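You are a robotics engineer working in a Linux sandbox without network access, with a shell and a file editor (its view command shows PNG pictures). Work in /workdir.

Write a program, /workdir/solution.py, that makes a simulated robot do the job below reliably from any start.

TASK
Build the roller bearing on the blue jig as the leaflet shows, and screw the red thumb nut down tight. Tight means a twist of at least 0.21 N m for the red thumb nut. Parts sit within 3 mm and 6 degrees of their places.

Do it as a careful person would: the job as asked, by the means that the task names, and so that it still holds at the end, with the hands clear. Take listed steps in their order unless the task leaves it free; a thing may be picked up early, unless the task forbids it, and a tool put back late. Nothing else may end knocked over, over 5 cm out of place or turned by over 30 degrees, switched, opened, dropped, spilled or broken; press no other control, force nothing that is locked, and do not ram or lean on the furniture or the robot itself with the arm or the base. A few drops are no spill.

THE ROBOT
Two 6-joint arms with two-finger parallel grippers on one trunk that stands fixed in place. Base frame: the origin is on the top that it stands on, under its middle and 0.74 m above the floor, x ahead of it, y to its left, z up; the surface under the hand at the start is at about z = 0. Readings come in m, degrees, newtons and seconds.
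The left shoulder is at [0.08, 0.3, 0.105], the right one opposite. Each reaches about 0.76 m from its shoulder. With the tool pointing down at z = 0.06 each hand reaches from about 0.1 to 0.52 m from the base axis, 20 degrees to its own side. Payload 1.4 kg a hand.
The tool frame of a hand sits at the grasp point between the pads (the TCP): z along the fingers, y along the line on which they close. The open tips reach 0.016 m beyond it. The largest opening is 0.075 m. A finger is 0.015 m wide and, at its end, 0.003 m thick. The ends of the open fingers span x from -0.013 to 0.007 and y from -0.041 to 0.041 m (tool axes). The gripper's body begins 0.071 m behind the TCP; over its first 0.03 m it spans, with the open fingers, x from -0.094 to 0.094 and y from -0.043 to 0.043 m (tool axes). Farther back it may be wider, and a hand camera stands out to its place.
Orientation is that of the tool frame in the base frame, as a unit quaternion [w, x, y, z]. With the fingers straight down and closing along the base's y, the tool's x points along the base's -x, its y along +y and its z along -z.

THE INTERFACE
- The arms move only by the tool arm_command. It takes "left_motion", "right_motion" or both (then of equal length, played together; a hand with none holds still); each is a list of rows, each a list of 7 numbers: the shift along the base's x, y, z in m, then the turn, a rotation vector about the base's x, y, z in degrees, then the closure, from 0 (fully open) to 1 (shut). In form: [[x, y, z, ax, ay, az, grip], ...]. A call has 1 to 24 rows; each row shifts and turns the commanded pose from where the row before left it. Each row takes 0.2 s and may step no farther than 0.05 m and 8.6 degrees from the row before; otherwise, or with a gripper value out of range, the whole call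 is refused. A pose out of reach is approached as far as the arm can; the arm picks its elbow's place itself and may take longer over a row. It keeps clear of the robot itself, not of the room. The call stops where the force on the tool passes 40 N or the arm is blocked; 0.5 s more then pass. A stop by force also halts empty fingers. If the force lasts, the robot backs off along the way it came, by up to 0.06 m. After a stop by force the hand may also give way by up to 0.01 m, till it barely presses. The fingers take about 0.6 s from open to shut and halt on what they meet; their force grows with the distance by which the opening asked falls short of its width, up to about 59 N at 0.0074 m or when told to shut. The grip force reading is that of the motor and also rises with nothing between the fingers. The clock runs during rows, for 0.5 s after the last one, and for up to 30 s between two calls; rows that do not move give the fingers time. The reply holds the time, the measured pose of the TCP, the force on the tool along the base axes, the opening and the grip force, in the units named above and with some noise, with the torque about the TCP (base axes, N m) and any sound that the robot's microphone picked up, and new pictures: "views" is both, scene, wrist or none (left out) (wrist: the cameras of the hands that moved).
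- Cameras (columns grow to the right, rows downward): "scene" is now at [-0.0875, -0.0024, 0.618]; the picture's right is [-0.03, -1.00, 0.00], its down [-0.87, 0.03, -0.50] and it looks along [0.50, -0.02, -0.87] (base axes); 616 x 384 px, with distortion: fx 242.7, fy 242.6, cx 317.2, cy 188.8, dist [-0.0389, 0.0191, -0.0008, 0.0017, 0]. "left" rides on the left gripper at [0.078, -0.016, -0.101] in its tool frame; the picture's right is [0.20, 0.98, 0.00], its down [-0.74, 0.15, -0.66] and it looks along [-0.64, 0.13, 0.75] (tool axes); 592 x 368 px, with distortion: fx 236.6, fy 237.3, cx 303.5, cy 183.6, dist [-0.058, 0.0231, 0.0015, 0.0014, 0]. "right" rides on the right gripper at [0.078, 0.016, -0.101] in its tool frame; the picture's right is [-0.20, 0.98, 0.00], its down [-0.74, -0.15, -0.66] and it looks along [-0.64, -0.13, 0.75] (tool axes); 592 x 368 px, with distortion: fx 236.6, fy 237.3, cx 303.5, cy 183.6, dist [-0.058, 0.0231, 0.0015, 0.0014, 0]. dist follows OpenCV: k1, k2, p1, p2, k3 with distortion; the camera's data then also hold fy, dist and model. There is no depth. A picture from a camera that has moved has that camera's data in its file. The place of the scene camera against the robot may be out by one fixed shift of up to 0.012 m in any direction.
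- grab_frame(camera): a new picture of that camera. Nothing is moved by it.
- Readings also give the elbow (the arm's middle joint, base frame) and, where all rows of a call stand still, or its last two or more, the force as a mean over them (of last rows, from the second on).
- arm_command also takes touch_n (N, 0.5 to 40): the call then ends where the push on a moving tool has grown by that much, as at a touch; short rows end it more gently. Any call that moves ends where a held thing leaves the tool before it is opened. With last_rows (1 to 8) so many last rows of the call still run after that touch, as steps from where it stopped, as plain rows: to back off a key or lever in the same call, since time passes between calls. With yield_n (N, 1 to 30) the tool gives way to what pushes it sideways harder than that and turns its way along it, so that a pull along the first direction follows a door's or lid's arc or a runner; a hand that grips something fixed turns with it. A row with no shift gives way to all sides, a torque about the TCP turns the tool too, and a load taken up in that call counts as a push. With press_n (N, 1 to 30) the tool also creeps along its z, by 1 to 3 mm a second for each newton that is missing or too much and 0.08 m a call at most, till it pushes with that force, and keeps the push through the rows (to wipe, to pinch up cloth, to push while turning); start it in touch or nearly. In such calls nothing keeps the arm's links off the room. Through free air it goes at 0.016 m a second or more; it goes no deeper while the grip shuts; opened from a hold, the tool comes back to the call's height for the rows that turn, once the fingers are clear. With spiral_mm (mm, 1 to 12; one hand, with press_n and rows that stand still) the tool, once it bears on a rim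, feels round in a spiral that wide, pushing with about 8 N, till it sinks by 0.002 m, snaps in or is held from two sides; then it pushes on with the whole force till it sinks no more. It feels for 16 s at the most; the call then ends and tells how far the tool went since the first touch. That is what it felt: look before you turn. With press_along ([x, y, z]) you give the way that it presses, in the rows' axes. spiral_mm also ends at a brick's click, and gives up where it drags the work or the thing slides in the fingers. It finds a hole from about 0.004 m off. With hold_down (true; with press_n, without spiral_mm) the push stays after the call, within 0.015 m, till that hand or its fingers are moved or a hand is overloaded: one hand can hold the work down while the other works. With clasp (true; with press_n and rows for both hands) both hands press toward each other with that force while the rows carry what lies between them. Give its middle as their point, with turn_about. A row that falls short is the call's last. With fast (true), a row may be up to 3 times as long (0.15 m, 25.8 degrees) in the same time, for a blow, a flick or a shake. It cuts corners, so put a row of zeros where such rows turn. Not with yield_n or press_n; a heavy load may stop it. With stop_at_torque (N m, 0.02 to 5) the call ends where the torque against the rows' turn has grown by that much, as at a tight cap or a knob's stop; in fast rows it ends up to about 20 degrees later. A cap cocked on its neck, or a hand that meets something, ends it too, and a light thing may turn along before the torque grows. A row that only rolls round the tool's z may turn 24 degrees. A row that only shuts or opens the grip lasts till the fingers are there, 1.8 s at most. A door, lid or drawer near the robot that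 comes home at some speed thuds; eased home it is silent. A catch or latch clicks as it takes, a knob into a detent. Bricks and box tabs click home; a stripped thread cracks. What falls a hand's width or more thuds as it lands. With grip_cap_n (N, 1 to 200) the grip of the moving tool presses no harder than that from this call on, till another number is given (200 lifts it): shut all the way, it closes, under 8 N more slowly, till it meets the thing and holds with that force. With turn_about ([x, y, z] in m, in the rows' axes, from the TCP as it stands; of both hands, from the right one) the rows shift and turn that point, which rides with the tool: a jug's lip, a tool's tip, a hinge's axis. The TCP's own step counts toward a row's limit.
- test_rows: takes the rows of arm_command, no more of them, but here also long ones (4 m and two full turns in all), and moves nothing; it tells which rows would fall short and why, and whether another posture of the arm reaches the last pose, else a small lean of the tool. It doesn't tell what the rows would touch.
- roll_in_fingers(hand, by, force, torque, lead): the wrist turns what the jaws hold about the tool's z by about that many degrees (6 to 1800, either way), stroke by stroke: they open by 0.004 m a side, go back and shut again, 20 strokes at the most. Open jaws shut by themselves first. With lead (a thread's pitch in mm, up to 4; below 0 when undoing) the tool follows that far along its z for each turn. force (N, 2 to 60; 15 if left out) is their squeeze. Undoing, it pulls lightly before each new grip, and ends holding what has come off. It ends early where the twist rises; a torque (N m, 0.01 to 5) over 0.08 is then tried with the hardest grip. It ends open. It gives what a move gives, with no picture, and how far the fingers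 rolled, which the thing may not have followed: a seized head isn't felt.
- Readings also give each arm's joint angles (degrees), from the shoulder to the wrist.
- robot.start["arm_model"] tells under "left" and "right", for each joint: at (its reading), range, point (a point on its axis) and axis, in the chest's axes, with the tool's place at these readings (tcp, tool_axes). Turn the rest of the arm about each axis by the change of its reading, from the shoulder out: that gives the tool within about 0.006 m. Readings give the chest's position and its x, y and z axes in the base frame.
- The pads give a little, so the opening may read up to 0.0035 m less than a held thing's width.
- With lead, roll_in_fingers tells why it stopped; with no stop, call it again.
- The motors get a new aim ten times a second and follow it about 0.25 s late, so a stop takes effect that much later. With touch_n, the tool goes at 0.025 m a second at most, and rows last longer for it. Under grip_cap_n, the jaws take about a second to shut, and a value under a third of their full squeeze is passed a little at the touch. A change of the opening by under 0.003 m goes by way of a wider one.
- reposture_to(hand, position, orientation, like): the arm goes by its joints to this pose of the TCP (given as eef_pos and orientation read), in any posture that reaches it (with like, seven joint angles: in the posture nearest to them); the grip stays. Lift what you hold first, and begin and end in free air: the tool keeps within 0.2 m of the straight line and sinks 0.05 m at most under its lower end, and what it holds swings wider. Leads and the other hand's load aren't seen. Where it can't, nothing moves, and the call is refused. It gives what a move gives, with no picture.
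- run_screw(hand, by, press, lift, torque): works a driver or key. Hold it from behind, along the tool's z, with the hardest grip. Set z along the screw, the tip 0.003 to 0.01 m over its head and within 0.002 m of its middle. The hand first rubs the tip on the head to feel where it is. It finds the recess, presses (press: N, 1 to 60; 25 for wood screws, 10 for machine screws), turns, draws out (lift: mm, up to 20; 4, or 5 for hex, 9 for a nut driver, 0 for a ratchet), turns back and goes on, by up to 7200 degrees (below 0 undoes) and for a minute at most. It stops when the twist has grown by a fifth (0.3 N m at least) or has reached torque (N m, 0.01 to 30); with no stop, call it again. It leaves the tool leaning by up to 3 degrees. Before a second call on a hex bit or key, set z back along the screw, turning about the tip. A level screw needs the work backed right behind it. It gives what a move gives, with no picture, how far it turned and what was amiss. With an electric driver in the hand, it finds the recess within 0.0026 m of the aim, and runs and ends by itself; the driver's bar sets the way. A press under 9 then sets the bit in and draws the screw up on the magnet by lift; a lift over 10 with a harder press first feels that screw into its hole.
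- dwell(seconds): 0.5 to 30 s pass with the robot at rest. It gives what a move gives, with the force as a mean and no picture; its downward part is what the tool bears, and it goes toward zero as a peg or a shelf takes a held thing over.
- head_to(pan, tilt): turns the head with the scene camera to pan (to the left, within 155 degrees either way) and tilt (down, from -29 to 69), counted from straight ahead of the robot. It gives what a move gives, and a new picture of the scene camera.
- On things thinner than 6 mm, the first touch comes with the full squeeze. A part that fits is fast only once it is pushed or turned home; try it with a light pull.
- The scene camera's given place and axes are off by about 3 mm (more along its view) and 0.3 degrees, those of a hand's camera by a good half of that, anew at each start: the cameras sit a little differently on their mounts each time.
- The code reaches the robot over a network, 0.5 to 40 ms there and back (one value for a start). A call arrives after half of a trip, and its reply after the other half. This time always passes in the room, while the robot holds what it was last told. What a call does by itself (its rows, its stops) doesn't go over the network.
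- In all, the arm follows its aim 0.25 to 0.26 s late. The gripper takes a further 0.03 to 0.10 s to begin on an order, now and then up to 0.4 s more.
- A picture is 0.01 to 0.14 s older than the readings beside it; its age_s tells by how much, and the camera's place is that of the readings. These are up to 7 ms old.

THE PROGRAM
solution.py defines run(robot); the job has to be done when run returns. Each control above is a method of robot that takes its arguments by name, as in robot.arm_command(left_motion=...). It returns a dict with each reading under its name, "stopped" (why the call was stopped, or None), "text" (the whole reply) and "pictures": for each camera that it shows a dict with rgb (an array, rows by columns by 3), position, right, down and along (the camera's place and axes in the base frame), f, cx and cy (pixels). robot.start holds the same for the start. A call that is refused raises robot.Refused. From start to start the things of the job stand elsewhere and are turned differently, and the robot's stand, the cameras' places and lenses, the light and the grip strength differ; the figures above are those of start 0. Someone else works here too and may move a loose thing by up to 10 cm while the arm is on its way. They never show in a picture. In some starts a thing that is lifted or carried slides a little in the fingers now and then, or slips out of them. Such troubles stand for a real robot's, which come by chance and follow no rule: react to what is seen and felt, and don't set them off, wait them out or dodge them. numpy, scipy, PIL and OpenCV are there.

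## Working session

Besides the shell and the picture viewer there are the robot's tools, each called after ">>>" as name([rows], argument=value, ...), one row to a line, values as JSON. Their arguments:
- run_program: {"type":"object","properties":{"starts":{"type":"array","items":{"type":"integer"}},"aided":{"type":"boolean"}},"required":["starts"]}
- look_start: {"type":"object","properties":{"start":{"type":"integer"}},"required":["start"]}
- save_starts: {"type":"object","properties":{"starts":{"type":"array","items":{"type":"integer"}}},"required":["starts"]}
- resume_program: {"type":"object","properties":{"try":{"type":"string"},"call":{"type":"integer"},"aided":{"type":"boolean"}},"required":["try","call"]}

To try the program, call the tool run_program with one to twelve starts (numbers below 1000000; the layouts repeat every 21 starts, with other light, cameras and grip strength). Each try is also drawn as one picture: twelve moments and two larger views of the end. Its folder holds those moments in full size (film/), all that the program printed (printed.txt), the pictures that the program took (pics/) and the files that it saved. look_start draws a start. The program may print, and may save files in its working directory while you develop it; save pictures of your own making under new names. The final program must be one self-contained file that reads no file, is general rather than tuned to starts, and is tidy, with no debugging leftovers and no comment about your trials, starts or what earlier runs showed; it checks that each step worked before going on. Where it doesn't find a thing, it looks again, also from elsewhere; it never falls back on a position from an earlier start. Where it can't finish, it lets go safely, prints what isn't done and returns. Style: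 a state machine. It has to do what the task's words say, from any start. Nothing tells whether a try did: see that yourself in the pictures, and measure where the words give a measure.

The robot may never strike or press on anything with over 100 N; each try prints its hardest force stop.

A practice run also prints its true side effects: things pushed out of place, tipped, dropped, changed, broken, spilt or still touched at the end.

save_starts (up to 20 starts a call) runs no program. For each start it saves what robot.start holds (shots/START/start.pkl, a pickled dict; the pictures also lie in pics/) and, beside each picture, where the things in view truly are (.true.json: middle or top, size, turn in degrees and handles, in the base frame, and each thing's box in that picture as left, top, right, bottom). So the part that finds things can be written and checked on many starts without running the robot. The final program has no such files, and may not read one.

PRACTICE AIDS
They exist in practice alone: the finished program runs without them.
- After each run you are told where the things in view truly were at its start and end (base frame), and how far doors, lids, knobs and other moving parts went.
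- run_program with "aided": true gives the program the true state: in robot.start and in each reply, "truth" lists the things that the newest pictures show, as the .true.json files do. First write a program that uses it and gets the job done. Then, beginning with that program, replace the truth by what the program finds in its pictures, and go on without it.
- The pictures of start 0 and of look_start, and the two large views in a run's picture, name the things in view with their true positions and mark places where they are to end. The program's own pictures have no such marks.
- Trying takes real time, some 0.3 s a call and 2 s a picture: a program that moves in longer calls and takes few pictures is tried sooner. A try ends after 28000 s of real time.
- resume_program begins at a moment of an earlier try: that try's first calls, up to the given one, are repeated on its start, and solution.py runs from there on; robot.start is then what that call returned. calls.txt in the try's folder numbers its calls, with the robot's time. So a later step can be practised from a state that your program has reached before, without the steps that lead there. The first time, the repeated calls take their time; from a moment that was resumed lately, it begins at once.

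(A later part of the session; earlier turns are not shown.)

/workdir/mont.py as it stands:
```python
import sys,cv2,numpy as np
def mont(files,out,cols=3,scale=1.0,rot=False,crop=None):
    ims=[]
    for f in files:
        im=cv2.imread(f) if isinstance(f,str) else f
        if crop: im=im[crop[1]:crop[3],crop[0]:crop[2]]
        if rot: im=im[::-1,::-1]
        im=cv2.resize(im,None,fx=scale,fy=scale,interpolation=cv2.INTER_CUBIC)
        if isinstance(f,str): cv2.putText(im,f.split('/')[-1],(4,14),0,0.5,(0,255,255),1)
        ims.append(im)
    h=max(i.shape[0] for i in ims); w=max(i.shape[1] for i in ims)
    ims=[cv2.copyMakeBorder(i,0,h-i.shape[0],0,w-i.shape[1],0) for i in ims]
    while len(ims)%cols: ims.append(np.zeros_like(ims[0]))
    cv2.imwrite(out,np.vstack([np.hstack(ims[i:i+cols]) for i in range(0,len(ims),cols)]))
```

```bash
cd /workdir; mkdir -p exp; cat > exp/lib0.py <<'EOF'
import numpy as np, pickle, cv2
from scipy.spatial.transform import Rotation as Rot
np.set_printoptions(precision=4,suppress=True,linewidth=200)
def R_of(q): return Rot.from_quat([q[1],q[2],q[3],q[0]]).as_matrix()
def q_of(R):
    q=Rot.from_matrix(R).as_quat(); return [q[3],q[0],q[1],q[2]]
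def Rx(a): c,s=np.cos(a),np.sin(a); return np.array([[1,0,0],[0,c,-s],[0,s,c]])
def Ry(a): c,s=np.cos(a),np.sin(a); return np.array([[c,0,s],[0,1,0],[-s,0,c]])
def Rz(a): c,s=np.cos(a),np.sin(a); return np.array([[c,-s,0],[s,c,0],[0,0,1]])
DOWN=np.diag([-1.,1,-1]); R0=np.array([[0,0,1.],[0,1,0],[-1,0,0]])
def orient(yaw,pitch=0,roll=0): return Rz(np.radians(yaw))@Ry(-np.radians(pitch))@Rx(np.radians(roll))@DOWN
SG={'left':1,'right':-1}
L1=0.264; L2=np.hypot(0.245,0.06); A2=np.arctan2(0.06,0.245)
def fk(h,q,full=False):
    # q: geometric angles (rad): yaw, shoulder, elbow(0 at 90), pitch, side, roll
    b=np.array([0.06,0.3*SG[h],0.105]); R=Rz(q[0]); p=b+R@[0.02,0,0]; P=[b,p]; A=[R[:,2],R[:,1]]
    R=R@Ry(q[1]); p=p+R@[0,0,L1]; P.append(p); A.append(R[:,1])
    R=R@Ry(q[2]); p=p+R@[0.245,0,0.06]; P.append(p); A.append(R[:,1])
    R=R@Ry(q[3]); p=p+R@[0.074,0,0]; P.append(p); A.append(R[:,2])
    R=R@Rz(q[4]); P.append(p); A.append(R[:,0]); R=R@Rx(q[5])@R0
    t=p+R@[0.044,0,0.1663]
    return (t,R,np.array(P),np.array(A)) if full else (t,R)
def ik(h,p,R):
    W=p-R@[0.044,0,0.1663]-np.array([0.06,0.3*SG[h],0.105])
    q1=np.arctan2(W[1],W[0]); M=Rz(-q1)@R@R0.T
    q5=np.arcsin(M[1,0]); ph=np.arctan2(-M[2,0],M[0,0]); q6=np.arctan2(-M[1,2],M[1,1])
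    r=np.hypot(W[0],W[1])-0.02-0.074*np.cos(ph); z=W[2]+0.074*np.sin(ph)
    d=np.hypot(r,z); c=(L1**2+d*d-L2**2)/(2*L1*d)
    if abs(c)>1: return None
    q2=np.arctan2(r,z)-np.arccos(c)
    e=np.array([r-L1*np.sin(q2),z-L1*np.cos(q2)])
    q3=A2-np.arctan2(e[1],e[0])-q2
    return np.array([q1,q2,q3,ph-q2-q3,q5,q6])
def to_read(h,q):
    d=np.degrees(q); s=SG[h]
    return np.array([-s*d[0],d[1],0,d[2]+90,d[3],90+s*d[4],-s*d[5]])
def from_read(h,a):
    s=SG[h]; return np.radians([-s*a[0],a[1],a[3]-90,a[4],s*(a[5]-90),-s*a[6]])
def ok(h,q,m=3):
    if q is None: return False
    a=to_read(h,q)
    return -148+m<a[0]<173-m and -88+m<a[1]<118-m and 2+m<a[3]<175-m and abs(a[4])<88-m and 2+m<a[5]<178-m and abs(a[6])<118-m
def strip(r):
    r=dict(r); return r
class Arm:
    def __init__(s,robot,h,log):
        s.robot=robot; s.h=h; s.r=robot.start; s.log=log; s.grip=0
        s.cmd=s.meas()
    def meas(s): return np.array(s.r[s.h+'_eef_pos']),R_of(s.r[s.h+'_orientation'])
    def q(s): return ik(s.h,*s.meas())
    def repost(s,p,R):
        s.r=s.robot.reposture_to(hand=s.h,position=list(map(float,p)),orientation=[float(v) for v in q_of(R)],like=[float(v) for v in to_read(s.h,ik(s.h,np.array(p),R))])
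        s.cmd=(np.array(p,float),R); s.log.append((s.h,s.cmd,s.r)); return s.r
    def go(s,p,R,grip=None,views=None,still=1,speed=0.04,**kw):
        if grip is not None: s.grip=grip
        p=np.array(p,float); qa=ik(s.h,*s.cmd); qb=ik(s.h,p,R)
        if not ok(s.h,qb): print('skip',p,None if qb is None else to_read(s.h,qb)); return None
        n=1
        while True:
            P=[fk(s.h,qa+(qb-qa)*k/n) for k in range(n+1)]
            rows=[[*(b[0]-a[0]),*np.degrees(Rot.from_matrix(b[1]@a[1].T).as_rotvec()),s.grip] for a,b in zip(P,P[1:])]
            A=np.array(rows)
            if np.linalg.norm(A[:,:3],axis=1).max()<speed and np.linalg.norm(A[:,3:6],axis=1).max()<8.3: break
            n+=1
        rows=[[float(v) for v in r] for r in rows]+[[0,0,0,0,0,0,s.grip]]*still
        while len(rows)>24:
            s.robot.arm_command(**{s.h+'_motion':rows[:20]}); rows=rows[20:]
        if views: kw['views']=views
        s.r=s.robot.arm_command(**{s.h+'_motion':rows},**kw); s.cmd=(p,R)
        s.log.append((s.h,s.cmd,s.r))
        for k in s.r:
            if 'reach' in k or (k=='stopped' and s.r[k]): print('!!',k,s.r[k])
        return s.r
    def rep(s,tag=''):
        p,R=s.meas(); print(tag,s.h,s.cmd[0],'e',((p-s.cmd[0])*1e3).round(1),'dq',np.degrees(s.q()-ik(s.h,*s.cmd)).round(2),'F',s.r[s.h+'_ft_force'])
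EOF
cat > exp/e1.py <<'EOF'
def run(robot):
    log=[]; rng=np.random.default_rng(0)
    a=Arm(robot,'right',log); b=Arm(robot,'left',log)
    print(a.q(),from_read('right',robot.start['right_joint angles']))
    p=np.array([0.3,-0.15,0.1]); R=orient(30)
    print(a.repost(p,R)['text']); a.rep()
    for ax in range(3):
        for d in [1]*6+[-1]*8:
            p=p+np.eye(3)[ax]*d*0.001*(1+(ax==2)); a.go(p,R); a.rep()
    for t in (1,3):
        a.r=robot.dwell(seconds=t); a.rep('dwell')
    for ax in range(3):
        for d in (0.02,-0.02,-0.02,0.02):
            p=p+np.eye(3)[ax]*d; a.go(p,R); a.rep('big')
    for arm,other in ((a,b),(b,a)):
        s=SG[other.h]
        other.go([0.25,0.5*s,0.15],orient(45*s))
        k=0
        while k<26:
            tgt=np.array([0.27,-0.12,0.0])+rng.normal(size=3)*[0.02,0.03,0]
            base=np.array([0.06,0.3*SG[arm.h]])
            yaw=np.degrees(np.arctan2(*(tgt[:2]-base)[::-1]))+rng.uniform(-80,80)
            R=orient(yaw,rng.uniform(-10,25),rng.uniform(-12,12))
            z=rng.uniform(0.09,0.17)
            d=Rz(np.radians(yaw))[:,0]
            p=tgt+[0,0,z]+d*rng.uniform(-0.1,0.03)
            q=ik(arm.h,p,R)
            if not ok(arm.h,q,6) or p[0]>0.36 or p[0]<0.17 or np.linalg.norm(p[:2]-base)<0.2: continue
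            arm.go(p,R,views='wrist',still=2); arm.rep('cal'); k+=1
    pickle.dump(log,open('log.pkl','wb'))
EOF
cat exp/lib0.py exp/e1.py > solution.py
```

```text
(no output)
```

>>> run_program(starts=[0])

```text
start 0: the program ran to its end; ended at 193 s after 111 calls; force stops 0; side effects: none; picture: runs/005_start0/film.png
truly, at the start (base frame, m): bearing roller middle [0.371, 0.034, 0.013], turned -11.0 degrees; bearing roller middle [0.405, -0.027, 0.013], turned 166.0 degrees; bearing roller middle [0.161, -0.002, 0.013], turned 150.0 degrees; bearing roller middle [0.151, -0.265, 0.013], turned 159.0 degrees; bearing roller middle [0.386, -0.158, 0.013], turned 7.0 degrees; bearing roller middle [0.286, 0.178, 0.013], turned -119.0 degrees; bearing roller middle [0.143, -0.141, 0.013], turned 156.0 degrees; bearing roller middle [0.356, -0.216, 0.013], turned -36.0 degrees; bearing roller middle [0.521, -0.222, 0.013], turned 149.0 degrees; bearing roller middle [0.12, -0.034, 0.013], turned 118.0 degrees; bearing roller middle [0.264, -0.31, 0.013], turned -114.0 degrees; bearing roller middle [0.119, 0.108, 0.013], turned -142.0 degrees; ribbed inner ring middle [0.157, 0.18, 0.016], turned 170.0 degrees; brass cage middle [0.299, 0.31, 0.013], turned 5.0 degrees; wide outer ring middle [0.414, 0.465, 0.018], turned -38.0 degrees; clamp disc middle [0.41, 0.102, 0.005], turned -79.0 degrees
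truly, at the end (base frame, m): bearing roller middle [0.371, 0.034, 0.013], turned -11.0 degrees; bearing roller middle [0.405, -0.027, 0.013], turned 166.0 degrees; bearing roller middle [0.161, -0.002, 0.013], turned 150.0 degrees; bearing roller middle [0.151, -0.265, 0.013], turned 159.0 degrees; bearing roller middle [0.386, -0.158, 0.013], turned 7.0 degrees; bearing roller middle [0.286, 0.178, 0.013], turned -119.0 degrees; bearing roller middle [0.143, -0.141, 0.013], turned 156.0 degrees; bearing roller middle [0.356, -0.216, 0.013], turned -36.0 degrees; bearing roller middle [0.521, -0.222, 0.013], turned 149.0 degrees; bearing roller middle [0.12, -0.034, 0.013], turned 118.0 degrees; bearing roller middle [0.264, -0.31, 0.013], turned -114.0 degrees; bearing roller middle [0.119, 0.108, 0.013], turned -142.0 degrees; ribbed inner ring middle [0.157, 0.18, 0.016], turned 170.0 degrees; brass cage middle [0.299, 0.31, 0.013], turned 5.0 degrees; wide outer ring middle [0.414, 0.465, 0.018], turned -38.0 degrees; thin angle ring middle [0.192, 0.403, 0.007], turned 116.0 degrees
 0.316  -0.0358  0.1281] e [ 0.4 -0.1 -0.8] dq [-0.24 -0.24  0.56 -0.46  0.5   1.09] F [-1.9, 1.7, -1.8]
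cal left [ 0.3003 -0.0429  0.1213] e [ 2.1  2.1 -6.9] dq [ 0.27  1.65 -1.06  1.08  0.46 -0.87] F [1.5, -2.1, 1.4]
cal left [ 0.2354 -0.0107  0.0976] e [-0.4  0.9  1.5] dq [ 0.29 -0.92  0.8  -0.57 -0.85  0.74] F [-1.4, 2.5, -0.8]
cal left [ 0.2006 -0.0298  0.127 ] e [ 4.6  2.1 -3.4] dq [ 0.44  1.26 -0.91  0.97  0.58  0.78] F [1.5, -2.3, 0.6]
cal left [ 0.2657 -0.034   0.1442] e [-2.6  1.7  1.3] dq [-0.49 -1.18  1.39 -0.9   0.79 -1.09] F [-2.0, 2.4, -1.3]
cal left [ 0.1936 -0.0693  0.1145] e [0.7 1.8 3.1] dq [ 0.53 -1.27  1.26 -1.06 -0.87  1.21] F [-0.4, 2.7, -1.2]
cal left [ 0.2132 -0.0423  0.1371] e [-0.   0.6 -5.7] dq [ 0.44  1.45 -0.82  1.07 -0.75 -0.72] F [0.0, -1.8, -0.1]
cal left [ 0.2772 -0.1161  0.1504] e [-0.8 -0.   5.6] dq [-0.31 -0.89  0.32 -0.33  0.91 -1.03] F [-1.7, 3.3, -1.8]
cal left [ 0.2317 -0.066   0.1451] e [-1.7  0.1 -6. ] dq [-0.05  1.28 -0.59  0.83 -0.61  0.99] F [2.1, -2.8, 1.0]
cal left [ 0.2326 -0.0941  0.1134] e [-1.8  1.6  1.8] dq [-0.41 -1.13  1.15 -0.73  0.79  0.72] F [-1.6, 3.4, -2.1]
cal left [ 0.2298 -0.0446  0.0953] e [ 3.5  2.1 -5.2] dq [ 0.39  1.62 -1.24  1.33  0.75 -0.85] F [2.3, -2.2, 0.5]
cal left [ 0.1966 -0.0802  0.1023] e [0.3 2.4 2. ] dq [ 0.54 -0.93  0.85 -0.52 -1.04  0.97] F [-0.3, 2.8, -0.4]
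cal left [ 0.2559 -0.0344  0.1686] e [ -0.6  -1.3 -13.1] dq [-0.46  1.24  1.19 -0.88  0.79 -0.75] F [-0.5, 0.9, -2.1]
cal left [ 0.2514 -0.1321  0.1046] e [ 0.   1.7 11.6] dq [ 0.3  -1.14 -0.63  0.98 -0.84  1.04] F [-0.6, -0.9, 1.0]
cal left [ 0.234  -0.1407  0.1137] e [0.5 1.7 5.6] dq [ 0.45 -1.28  0.97 -0.67 -0.97  1.01] F [-1.0, 4.4, -2.5]
cal left [0.2628 0.0057 0.0989] e [ 2.6 -4.9 -7.4] dq [-0.4   1.61 -0.71 -0.77  0.7  -0.71] F [1.7, -2.0, 0.0]
cal left [ 0.2679 -0.0922  0.1045] e [-3.8  6.8  5. ] dq [ 0.16 -1.28  0.93  1.13 -0.79  0.99] F [-1.6, 3.1, -1.6]
cal left [ 0.1735 -0.0833  0.1004] e [ 0.8  0.4 -5.9] dq [ 0.44  1.72 -1.19  1.06 -0.9   1.1 ] F [1.8, -3.1, 0.8]
cal left [ 0.2564 -0.1072  0.1044] e [1.3 2.6 3. ] dq [ 0.02 -1.33  1.37 -0.81  0.86 -0.01] F [-2.5, 4.4, -1.4]
cal left [ 0.2537 -0.1119  0.134 ] e [ 4.4  2.1 -8.9] dq [ 0.43  1.84 -1.17  1.09  0.63 -0.84] F [1.8, -3.2, 1.2]
cal left [ 0.2821 -0.0586  0.1341] e [ 1.4 -9.3 -5.6] dq [-0.34  1.75 -1.28 -0.7  -0.48  0.76] F [1.7, -3.7, 0.8]
cal left [ 0.2549 -0.109   0.1243] e [-1.8  9.7  2.8] dq [ 0.57 -1.14  0.87  1.35 -0.83  0.94] F [-1.7, 3.2, -0.5]
```

```bash
cd /workdir; sed -n '1p;23,106p' runs/005_start0/printed.txt | cut -c1-130 | sed 's/right//'; python3 -c "
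from mont import *
import glob
f=sorted(glob.glob('runs/005_start0/pics/*_right.png'))[1:7]+sorted(glob.glob('runs/005_start0/pics/*_left.png'))[1:4]
mont(f,'v/a.png',3,0.8,True)"
```

```text
[ 0.0101  0.4516 -0.283   1.42    0.0103  0.02  ] [ 0.0087  0.452  -0.2827  1.4207  0.0105  0.0192]
  [ 0.301 -0.15   0.1  ] e [-2.2  1.6 -2.8] dq [ 0.37  0.96 -0.32  0.57  0.36 -0.48] F [1.6, 0.9, 0.2]
  [ 0.302 -0.15   0.1  ] e [-3.2  1.5 -2.8] dq [ 0.45  0.76 -0.08  0.52  0.36 -0.41] F [1.9, 1.3, -0.4]
  [ 0.303 -0.15   0.1  ] e [-4.2  1.5 -2.8] dq [ 0.53  0.58  0.15  0.48  0.36 -0.22] F [1.0, 0.4, -0.3]
  [ 0.304 -0.15   0.1  ] e [-5.   1.2 -2.8] dq [ 0.55  0.39  0.38  0.44  0.36 -0.19] F [-0.2, 0.5, 0.3]
  [ 0.305 -0.15   0.1  ] e [-5.6  0.6 -2.5] dq [ 0.44  0.17  0.57  0.43  0.47 -0.16] F [0.1, -0.1, 0.1]
  [ 0.306 -0.15   0.1  ] e [-6.3  0.3 -2.5] dq [ 0.46  0.01  0.78  0.39  0.46 -0.14] F [-0.4, -0.6, -0.6]
  [ 0.305 -0.15   0.1  ] e [-5.3  0.3 -2.5] dq [ 0.37  0.2   0.55  0.43  0.46 -0.23] F [-0.8, -0.6, -0.5]
  [ 0.304 -0.15   0.1  ] e [-4.3  0.4 -2.4] dq [ 0.31  0.29  0.39  0.39  0.43 -0.29] F [0.3, 1.0, -0.1]
  [ 0.303 -0.15   0.1  ] e [-3.3  0.5 -2.4] dq [ 0.24  0.49  0.14  0.44  0.43 -0.37] F [1.2, 0.8, 0.8]
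  [ 0.302 -0.15   0.1  ] e [-2.3  0.4 -2.4] dq [ 0.13  0.66 -0.07  0.48  0.43 -0.47] F [0.8, 0.7, 0.1]
  [ 0.301 -0.15   0.1  ] e [-1.4  0.7 -2.4] dq [ 0.09  0.86 -0.32  0.52  0.43 -0.51] F [1.4, 1.5, -0.5]
  [ 0.3  -0.15  0.1 ] e [-1.   0.6 -2.9] dq [ 0.04  0.94 -0.29  0.42  0.43 -0.56] F [2.7, 0.1, 1.1]
  [ 0.299 -0.15   0.1  ] e [-0.1  0.6 -2.5] dq [-0.02  0.99 -0.47  0.43  0.4  -0.63] F [1.9, 0.9, 1.0]
  [ 0.298 -0.15   0.1  ] e [ 0.1  0.4 -2.2] dq [-0.05  1.   -0.55  0.5   0.4  -0.8 ] F [1.8, 1.2, 0.9]
  [ 0.298 -0.149  0.1  ] e [-0.1 -0.3 -2.3] dq [-0.14  0.89 -0.38  0.45  0.4  -0.89] F [1.4, 1.5, 0.8]
  [ 0.298 -0.148  0.1  ] e [-0.2 -0.9 -2.3] dq [-0.24  0.8  -0.27  0.43  0.41 -0.84] F [1.9, 0.6, 1.3]
  [ 0.298 -0.147  0.1  ] e [-0.3 -1.8 -2.3] dq [-0.38  0.67 -0.12  0.41  0.41 -0.87] F [1.0, 0.3, 0.6]
  [ 0.298 -0.146  0.1  ] e [-0.9 -2.  -2.3] dq [-0.37  0.54  0.04  0.37  0.41 -0.75] F [0.8, 0.8, 0.0]
  [ 0.298 -0.145  0.1  ] e [-1.2 -2.7 -2. ] dq [-0.44  0.39  0.15  0.41  0.41 -0.83] F [0.5, -0.8, -0.4]
  [ 0.298 -0.144  0.1  ] e [-1.8 -2.8 -2.2] dq [-0.4   0.27  0.35  0.33  0.41 -0.79] F [0.9, -1.0, -1.2]
  [ 0.298 -0.145  0.1  ] e [-1.8 -1.8 -2.2] dq [-0.26  0.39  0.2   0.36  0.41 -0.64] F [0.3, 0.0, 0.0]
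  [ 0.298 -0.146  0.1  ] e [-1.8 -0.9 -2.2] dq [-0.12  0.5   0.07  0.38  0.41 -0.51] F [-0.3, 0.1, 0.4]
  [ 0.298 -0.147  0.1  ] e [-1.6 -0.1 -2.2] dq [-0.04  0.63 -0.09  0.41  0.41 -0.31] F [1.3, 0.5, 0.5]
  [ 0.298 -0.148  0.1  ] e [-1.3  0.6 -2.2] dq [ 0.04  0.76 -0.25  0.44  0.41 -0.24] F [1.0, 0.8, 0.2]
  [ 0.298 -0.149  0.1  ] e [-1.1  1.3 -2.2] dq [ 0.12  0.88 -0.4   0.47  0.41 -0.15] F [1.8, 0.0, 0.5]
  [ 0.298 -0.15   0.1  ] e [-1.1  2.1 -2.2] dq [ 0.22  0.97 -0.51  0.49  0.41  0.09] F [2.3, 1.3, 0.5]
  [ 0.298 -0.151  0.1  ] e [-1.2  2.3 -2.6] dq [ 0.25  1.08 -0.53  0.51  0.44  0.11] F [1.6, 1.9, 1.1]
  [ 0.298 -0.152  0.1  ] e [-1.2  3.1 -2.6] dq [ 0.37  1.18 -0.64  0.53  0.44  0.24] F [1.6, 1.7, 0.5]
  [ 0.298 -0.152  0.102] e [-1.2  3.  -4.6] dq [ 0.35  1.2  -0.22  0.08  0.44  0.22] F [2.1, 0.3, 0.7]
  [ 0.298 -0.152  0.104] e [-1.4  2.8 -6.4] dq [ 0.34  1.17  0.23 -0.34  0.44  0.21] F [0.9, 1.2, -1.1]
  [ 0.298 -0.152  0.106] e [-1.5  2.7 -7.9] dq [ 0.34  1.17  0.58 -0.68  0.44  0.2 ] F [1.4, 0.4, -0.7]
  [ 0.298 -0.152  0.108] e [-2.2  2.3 -9.2] dq [ 0.32  1.1   0.97 -0.9   0.48  0.19] F [0.0, 0.8, -1.3]
  [ 0.298 -0.152  0.11 ] e [ -3.3   1.6 -10.4] dq [ 0.31  1.16  1.24 -0.87  0.47  0.29] F [-0.7, -0.7, -1.6]
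  [ 0.298 -0.152  0.112] e [ -3.6   1.3 -10.7] dq [ 0.31  1.06  1.43 -0.96  0.47  0.18] F [0.5, 0.6, -2.0]
  [ 0.298 -0.152  0.11 ] e [-3.1  1.6 -8.2] dq [ 0.31  1.16  0.75 -0.37  0.47  0.17] F [0.4, 0.7, -1.9]
  [ 0.298 -0.152  0.108] e [-2.9  2.  -6.4] dq [ 0.37  1.12  0.36 -0.06  0.43  0.23] F [1.0, 0.5, -0.3]
  [ 0.298 -0.152  0.106] e [-2.6  2.1 -4.4] dq [ 0.37  1.06 -0.04  0.3   0.4   0.24] F [0.1, 0.6, -0.2]
  [ 0.298 -0.152  0.104] e [-2.4  2.1 -2.5] dq [ 0.28  1.03 -0.44  0.7   0.51  0.26] F [1.4, 0.6, 0.5]
  [ 0.298 -0.152  0.102] e [-1.3  2.6 -0.8] dq [ 0.3   0.96 -0.81  0.8   0.41  0.28] F [1.6, 1.1, 1.1]
  [ 0.298 -0.152  0.1  ] e [-0.8  2.6 -0.3] dq [ 0.27  0.94 -0.92  0.83  0.38  0.25] F [2.4, 1.5, 0.7]
  [ 0.298 -0.152  0.098] e [-1.4  2.3 -1.3] dq [ 0.29  0.82 -0.54  0.57  0.38  0.27] F [2.0, 2.3, 0.6]
  [ 0.298 -0.152  0.096] e [-0.5  3.  -0.2] dq [ 0.28  0.8  -0.83  0.61  0.42  0.26] F [1.5, 1.7, 1.4]
dwell  [ 0.298 -0.152  0.096] e [-0.8  2.7 -0.5] dq [ 0.25  0.82 -0.76  0.64  0.45  0.23] F [0.9, 1.3, 0.6]
dwell  [ 0.298 -0.152  0.096] e [-0.8  2.4 -0.4] dq [ 0.21  0.79 -0.74  0.65  0.45  0.19] F [1.8, 0.6, 0.7]
big  [ 0.318 -0.152  0.096] e [-6.1  0.  -0.2] dq [ 0.25 -1.03  1.38 -0.22  0.39  0.81] F [-2.4, -1.6, -0.8]
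big  [ 0.298 -0.152  0.096] e [ 1.9 -0.7 -2.7] dq [-0.43  1.23 -0.71  0.44  0.39 -0.81] F [2.5, 0.9, 0.7]
big  [ 0.278 -0.152  0.096] e [ 1.2 -0.7 -1.1] dq [-0.36  1.04 -0.78  0.68  0.43 -1.1 ] F [2.2, 1.2, 0.7]
big  [ 0.298 -0.152  0.096] e [-6.3 -0.5 -0.1] dq [ 0.23 -1.01  1.28 -0.04  0.43  0.68] F [-1.8, -0.7, -1.2]
big  [ 0.298 -0.132  0.096] e [-2.7 -3.4 -0.2] dq [-0.31 -1.13  1.41 -0.54  0.4  -1.16] F [-2.0, -1.8, -0.8]
big  [ 0.298 -0.152  0.096] e [ 1.3  4.3 -2.6] dq [ 0.25  1.24 -0.83  0.07  0.39  0.81] F [2.0, 1.7, 0.4]
big  [ 0.298 -0.172  0.096] e [ 0.6  3.2 -1.5] dq [ 0.14  1.15 -0.89  0.46  0.42  0.82] F [2.4, 2.0, 0.7]
big  [ 0.298 -0.152  0.096] e [-4.7 -3.2 -0.3] dq [-0.15 -1.    1.32 -0.08  0.43 -1.  ] F [-1.0, -0.8, -0.4]
big  [ 0.298 -0.152  0.116] e [-0.9 -0.8 -2. ] dq [-0.13 -0.57  1.08 -0.86  0.38 -0.87] F [-1.9, -1.2, -1.0]
big  [ 0.298 -0.152  0.096] e [-0.5 -0.3  7.4] dq [-0.1  -0.93 -0.68  0.91  0.39 -0.84] F [0.9, -0.7, 1.0]
big  [ 0.298 -0.152  0.076] e [-0.7 -0.6  7.4] dq [-0.14 -1.02 -0.56  0.99  0.42 -0.88] F [0.2, 0.1, 0.8]
big  [ 0.298 -0.152  0.096] e [-0.6 -0.6 -3. ] dq [-0.14 -0.32  1.04 -0.95  0.41 -0.88] F [-0.9, -0.3, -1.3]
cal  [ 0.2684 -0.1208  0.1385] e [-0.2 -0.6  1.1] dq [-0.45  0.92 -1.22  1.25  0.67 -0.87] F [2.9, 0.6, 0.9]
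cal  [ 0.2147 -0.1159  0.1647] e [ 1.4 -3.1 -3.7] dq [-0.31 -0.69  1.35 -0.92 -0.89  0.97] F [-1.3, -1.7, -1.5]
cal  [ 0.2276 -0.0825  0.1082] e [ 1.6 -2.4  5.6] dq [-0.36 -0.62 -0.71  0.99 -0.59  0.78] F [0.1, -0.1, 0.2]
cal  [ 0.2256 -0.0806  0.1169] e [-2.2 -1.9 -1.1] dq [-0.34 -0.98  1.17 -0.84  0.99 -1.19] F [-1.0, -2.2, -0.1]
cal  [ 0.2571 -0.0872  0.0973] e [-1.5 -3.4 -0.7] dq [ 0.18 -1.14  1.4  -0.9  -0.72 -1.08] F [-1.2, -1.0, -0.3]
cal  [ 0.2698 -0.1084  0.1403] e [ 1.5 -2.1 -0.7] dq [-0.33  0.99 -0.81  0.88 -0.44  0.95] F [0.9, 0.2, 0.6]
cal  [ 0.3046 -0.1707  0.1506] e [-1.2 -4.1 -1.5] dq [-0.02 -0.62  0.87 -0.39 -1.06  0.72] F [-0.3, 0.2, -2.1]
cal  [ 0.2724 -0.144   0.0992] e [1.2 0.  6.8] dq [-0.5  -0.67 -0.87  0.92  0.82 -1.34] F [0.7, -1.2, 1.0]
cal  [ 0.2467 -0.0442  0.1019] e [ 0.8 -4.9 -1.2] dq [-0.23 -0.86  1.17 -0.66 -1.03  0.99] F [-1.8, -1.4, -0.7]
cal  [ 0.2434 -0.1347  0.1113] e [-1.9  0.9  1.1] dq [ 0.09  0.67 -0.87  0.97  0.75 -1.2 ] F [1.2, 0.1, 0.7]
cal  [ 0.2232 -0.0957  0.1   ] e [-2.8 -2.4 -2.7] dq [-0.17 -0.96  1.46 -0.92  0.77 -1.05] F [-0.7, -1.9, -1.1]
cal  [ 0.3003 -0.0623  0.1225] e [-6.3 -6.  -1.1] dq [ 0.36 -0.83  0.99  0.99 -0.73  0.95] F [-1.5, -1.0, -1.0]
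cal  [ 0.2787 -0.1255  0.0963] e [-3.  -2.4 -1.9] dq [-0.48 -0.84  1.19 -0.69  0.88  1.04] F [-0.5, -2.2, -1.6]
cal  [ 0.2312 -0.1278  0.1205] e [ 3.   4.5 -1.6] dq [-0.4   0.87 -0.64 -0.82  0.85 -1.21] F [2.2, 2.1, -0.1]
cal  [ 0.1904 -0.116   0.1605] e [-0.1 -0.6 -8.3] dq [ 0.3   1.08  0.99 -0.51 -0.72  0.73] F [0.1, 0.6, -0.9]
cal  [ 0.2648 -0.0701  0.1434] e [-1.  -1.7  4. ] dq [-0.5  -0.   -0.96  1.21  1.01 -1.23] F [1.0, 0.5, 1.4]
cal  [ 0.2475 -0.1629  0.1156] e [6.  2.3 1.5] dq [ 0.38  0.71 -0.91 -0.73 -0.96  0.98] F [0.8, 1.2, 0.3]
cal  [ 0.2797 -0.1425  0.13  ] e [-1.9 -2.3 -2.9] dq [-0.52  0.58 -0.14  0.94  0.95 -1.09] F [0.7, 0.6, 0.1]
cal  [ 0.2322 -0.1388  0.1306] e [-1.7 -2.2 -3.5] dq [-0.38 -0.76  1.41 -0.88  0.64 -1.1 ] F [-0.4, -2.0, -1.6]
cal  [ 0.2502 -0.1158  0.1046] e [-1.9 -2.5 -1.3] dq [ 0.27 -0.98  1.35 -0.85 -0.75  0.89] F [-1.4, -0.9, -0.9]
cal  [ 0.2572 -0.2076  0.0952] e [ 0.6 -1.5  0.9] dq [ 0.4   0.54 -0.72  0.79 -0.9  -0.77] F [1.6, 0.9, 1.0]
cal  [ 0.2635 -0.2196  0.1602] e [-1.8 -0.  -7.6] dq [-0.37  0.6   1.23 -0.72  0.59  1.  ] F [0.2, -0.5, -1.4]
cal  [ 0.2082 -0.1103  0.119 ] e [-0.7 -0.6  4.1] dq [-0.37 -0.57 -0.48  0.52  0.81 -0.98] F [0.2, 0.9, 0.7]
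cal  [ 0.2548 -0.1461  0.1011] e [ 0.1 -1.   1. ] dq [ 0.19  0.76 -0.93  0.89 -0.49 -1.28] F [1.3, 1.0, 0.1]
cal  [ 0.2519 -0.0387  0.1303] e [-3.  -9.3 -3.6] dq [-0.46 -0.89  1.3   0.87 -0.73  0.93] F [-2.3, -2.7, -1.6]
cal  [ 0.2919 -0.1436  0.0998] e [-2.6  0.4 -0.6] dq [ 0.15 -0.73  0.94 -0.58  0.6  -0.93] F [-2.3, -0.3, -1.0]
cal left [ 0.266  -0.0215  0.1371] e [-4.8  7.8  0.7] dq [-0.01 -0.95  1.02  1.07  0.28 -0.64] F [-2.3, 3.1, -1.8]
cal left [ 0.2402 -0.1067  0.1078] e [0.2 0.9 5.3] dq [ 0.35 -1.51  1.33 -1.12 -0.86  1.03] F [-1.2, 3.6, -2.4]
```

View /workdir/v/a.png

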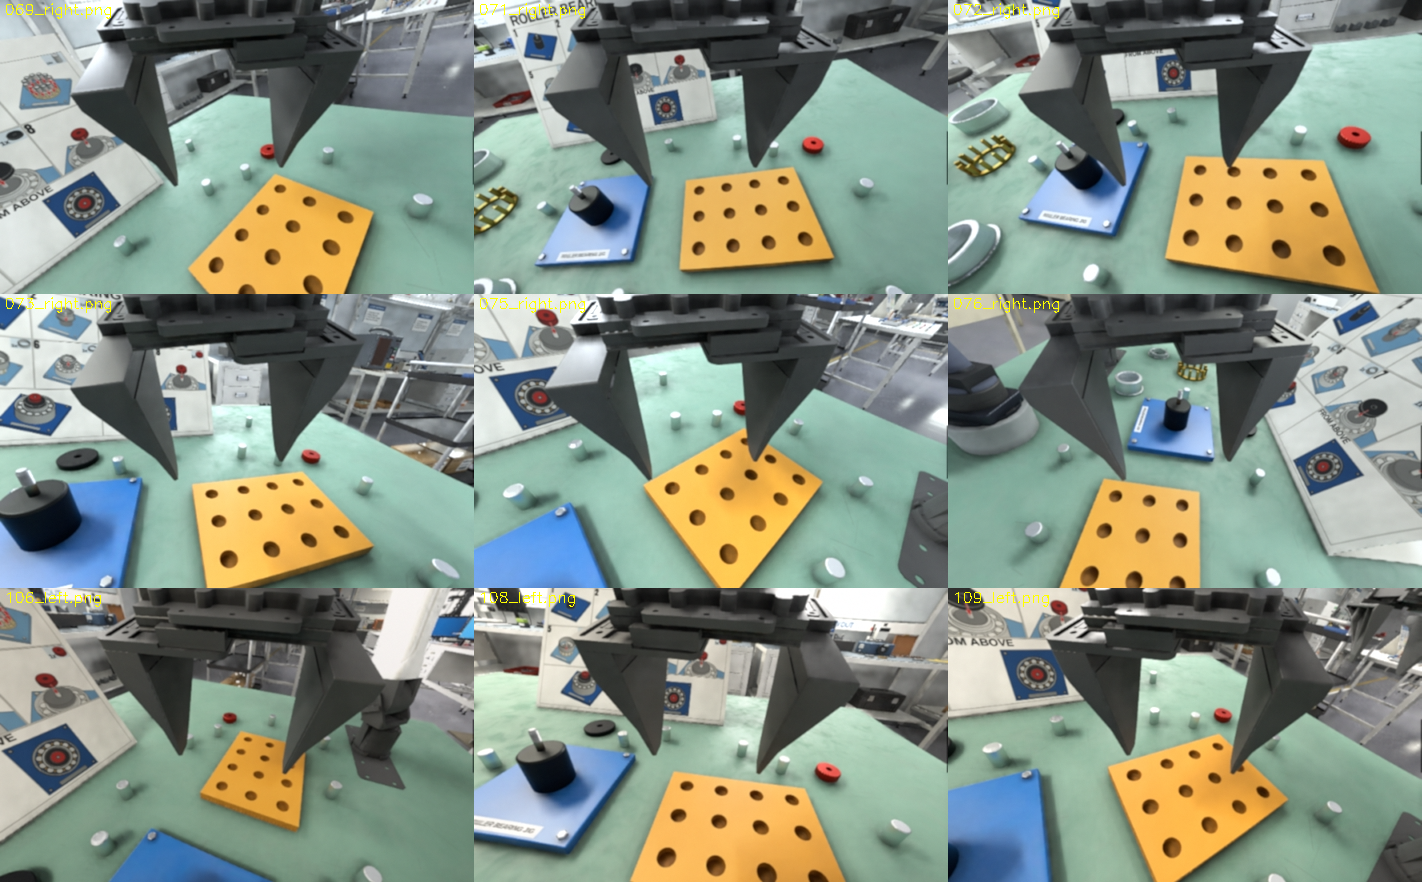

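```bash
cd /workdir; cat > exp/an1.py <<'EOF'
import sys; sys.path.insert(0,'/workdir/exp')
from lib0 import *
from scipy.optimize import least_squares
from scipy import ndimage as ndi
def campose(pic): 
    R=np.array([pic['right'],pic['down'],pic['along']]).T; u,s,v=np.linalg.svd(R); return np.array(pic['position']),u@v
def Kof(pic): return np.array([[pic['f'],0,pic['cx']],[0,pic['fy'],pic['cy']],[0,0,1]])
def proj(pic,pose,X):
    c=(X-pose[0])@pose[1]; x=c[:,0]/c[:,2]; y=c[:,1]/c[:,2]; k1,k2,p1,p2,k3=pic['dist']; r=x*x+y*y; g=1+k1*r+k2*r*r
    return np.c_[pic['f']*(x*g+2*p1*x*y+p2*(r+2*x*x))+pic['cx'],pic['fy']*(y*g+p1*(r+2*y*y)+2*p2*x*y)+pic['cy']]
def rays(pic,pose,uv):
    n=cv2.undistortPointsIter(np.array(uv,float).reshape(-1,1,2),Kof(pic),np.array(pic['dist']),None,None,(3,30,1e-9)).reshape(-1,2)
    return np.c_[n,np.ones(len(n))]@pose[1].T
def onplane(pic,pose,uv,z):
    d=rays(pic,pose,uv); return pose[0]+d*((z-pose[0][2])/d[:,2])[:,None]
def holes(pic):
    rgb=pic['rgb'].astype(np.float32); hsv=cv2.cvtColor(pic['rgb'],cv2.COLOR_RGB2HSV)
    m=(hsv[...,0]>8)&(hsv[...,0]<26)&(hsv[...,1]>110)&(hsv[...,2]>20)
    lab,n=ndi.label(m); k=np.argmax(np.bincount(lab.ravel())[1:])+1; m=ndi.binary_fill_holes(lab==k)
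    r=rgb[...,0]; bg=cv2.morphologyEx(r,cv2.MORPH_CLOSE,cv2.getStructuringElement(cv2.MORPH_ELLIPSE,(45,45)))
    d=r/np.maximum(bg,1)
    lab,n=ndi.label((d<0.78)&m); out=[]
    inner=ndi.binary_erosion(m,iterations=2)
    for k in range(1,n+1):
        b=lab==k
        if b.sum()<20 or not inner[b].all(): continue
        ys,xs=np.nonzero(b); c=np.array([xs.mean(),ys.mean()]); C=np.cov(xs,ys); L=np.linalg.cholesky(C)*2
        a=np.linspace(0,2*np.pi,32,endpoint=False); e=np.c_[np.cos(a),np.sin(a)]; P=c+e@L.T; N=e@np.linalg.inv(L); N/=np.linalg.norm(N,axis=1)[:,None]
        t=np.arange(-3,3.01,0.25); S=P[:,None]+N[:,None]*t[None,:,None]
        v=ndi.map_coordinates(r,[S[...,1],S[...,0]],order=3); g=np.maximum(np.diff(v,axis=1),0)**2
        off=(g*(t[1:]+t[:-1])/2).sum(1)/g.sum(1); out.append(P+N*off[:,None])
    return out
def circ(P):
    A=np.c_[2*P,np.ones(len(P))]; s=np.linalg.lstsq(A,(P**2).sum(1),rcond=None)[0]; r=np.sqrt(s[2]+s[0]**2+s[1]**2)
    return s[:2],r,np.std(np.linalg.norm(P-s[:2],axis=1))
if __name__=='__main__':
    log=pickle.load(open('/workdir/runs/005_start0/log.pkl','rb'))
    sp=pickle.load(open('/workdir/shots/0/start.pkl','rb'))['pictures']['scene']
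    import matplotlib
EOF
python3 - <<'EOF'
import sys; sys.path.insert(0,'/workdir/exp')
from an1 import *
log=pickle.load(open('/workdir/runs/005_start0/log.pkl','rb'))
V=[(h,r) for h,c,r in log if r['pictures']]
img=np.zeros((900,1200,3),np.uint8)
for h,r in V:
    pic=r['pictures'][h]; H=holes(pic); pose=campose(pic)
    for e in H:
        c,rad,sd=circ(onplane(pic,pose,e,0.012)[:,:2])
        cv2.circle(img,(int((0.05-c[1])*3000),int((0.4-c[0])*3000)),3,(0,0,255) if h=='left' else (0,255,0),-1)
cv2.imwrite('v/a.png',img)
h,r=V[0]; p,R=np.array(r[h+'_eef_pos']),R_of(r[h+'_orientation']); c=campose(r['pictures'][h]); print(R.T@(c[0]-p),R.T@c[1])
for hh in ('left','right'):
  A=[];B=[]
  for h,r in V:
    if h!=hh: continue
    p,R=np.array(r[h+'_eef_pos']),R_of(r[h+'_orientation']); c=campose(r['pictures'][h]); A.append(R.T@(c[0]-p)); B.append(R.T@c[1])
  print(hh,np.mean(A,0)*1e3,np.std(A,0)*1e3,np.mean(B,0).ravel(),np.std(B,0).max())
EOF
```

```text
[ 0.0776  0.0157 -0.1012] [[-0.2023 -0.7383 -0.6434]
 [ 0.9793 -0.1527 -0.1327]
 [-0.0003 -0.6569  0.754 ]]
left [  77.286   -16.2172 -100.1125] [0.2628 0.4714 0.2   ] [ 0.2019 -0.7385 -0.6433  0.9794  0.1524  0.1324  0.0002 -0.6568  0.7541] 0.0010222242574609332
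right [  77.7795   16.0055 -101.0992] [0.196  0.2926 0.1479] [-0.2039 -0.7382 -0.643   0.979  -0.1535 -0.1342  0.0004 -0.6569  0.754 ] 0.0008059165852237379
```

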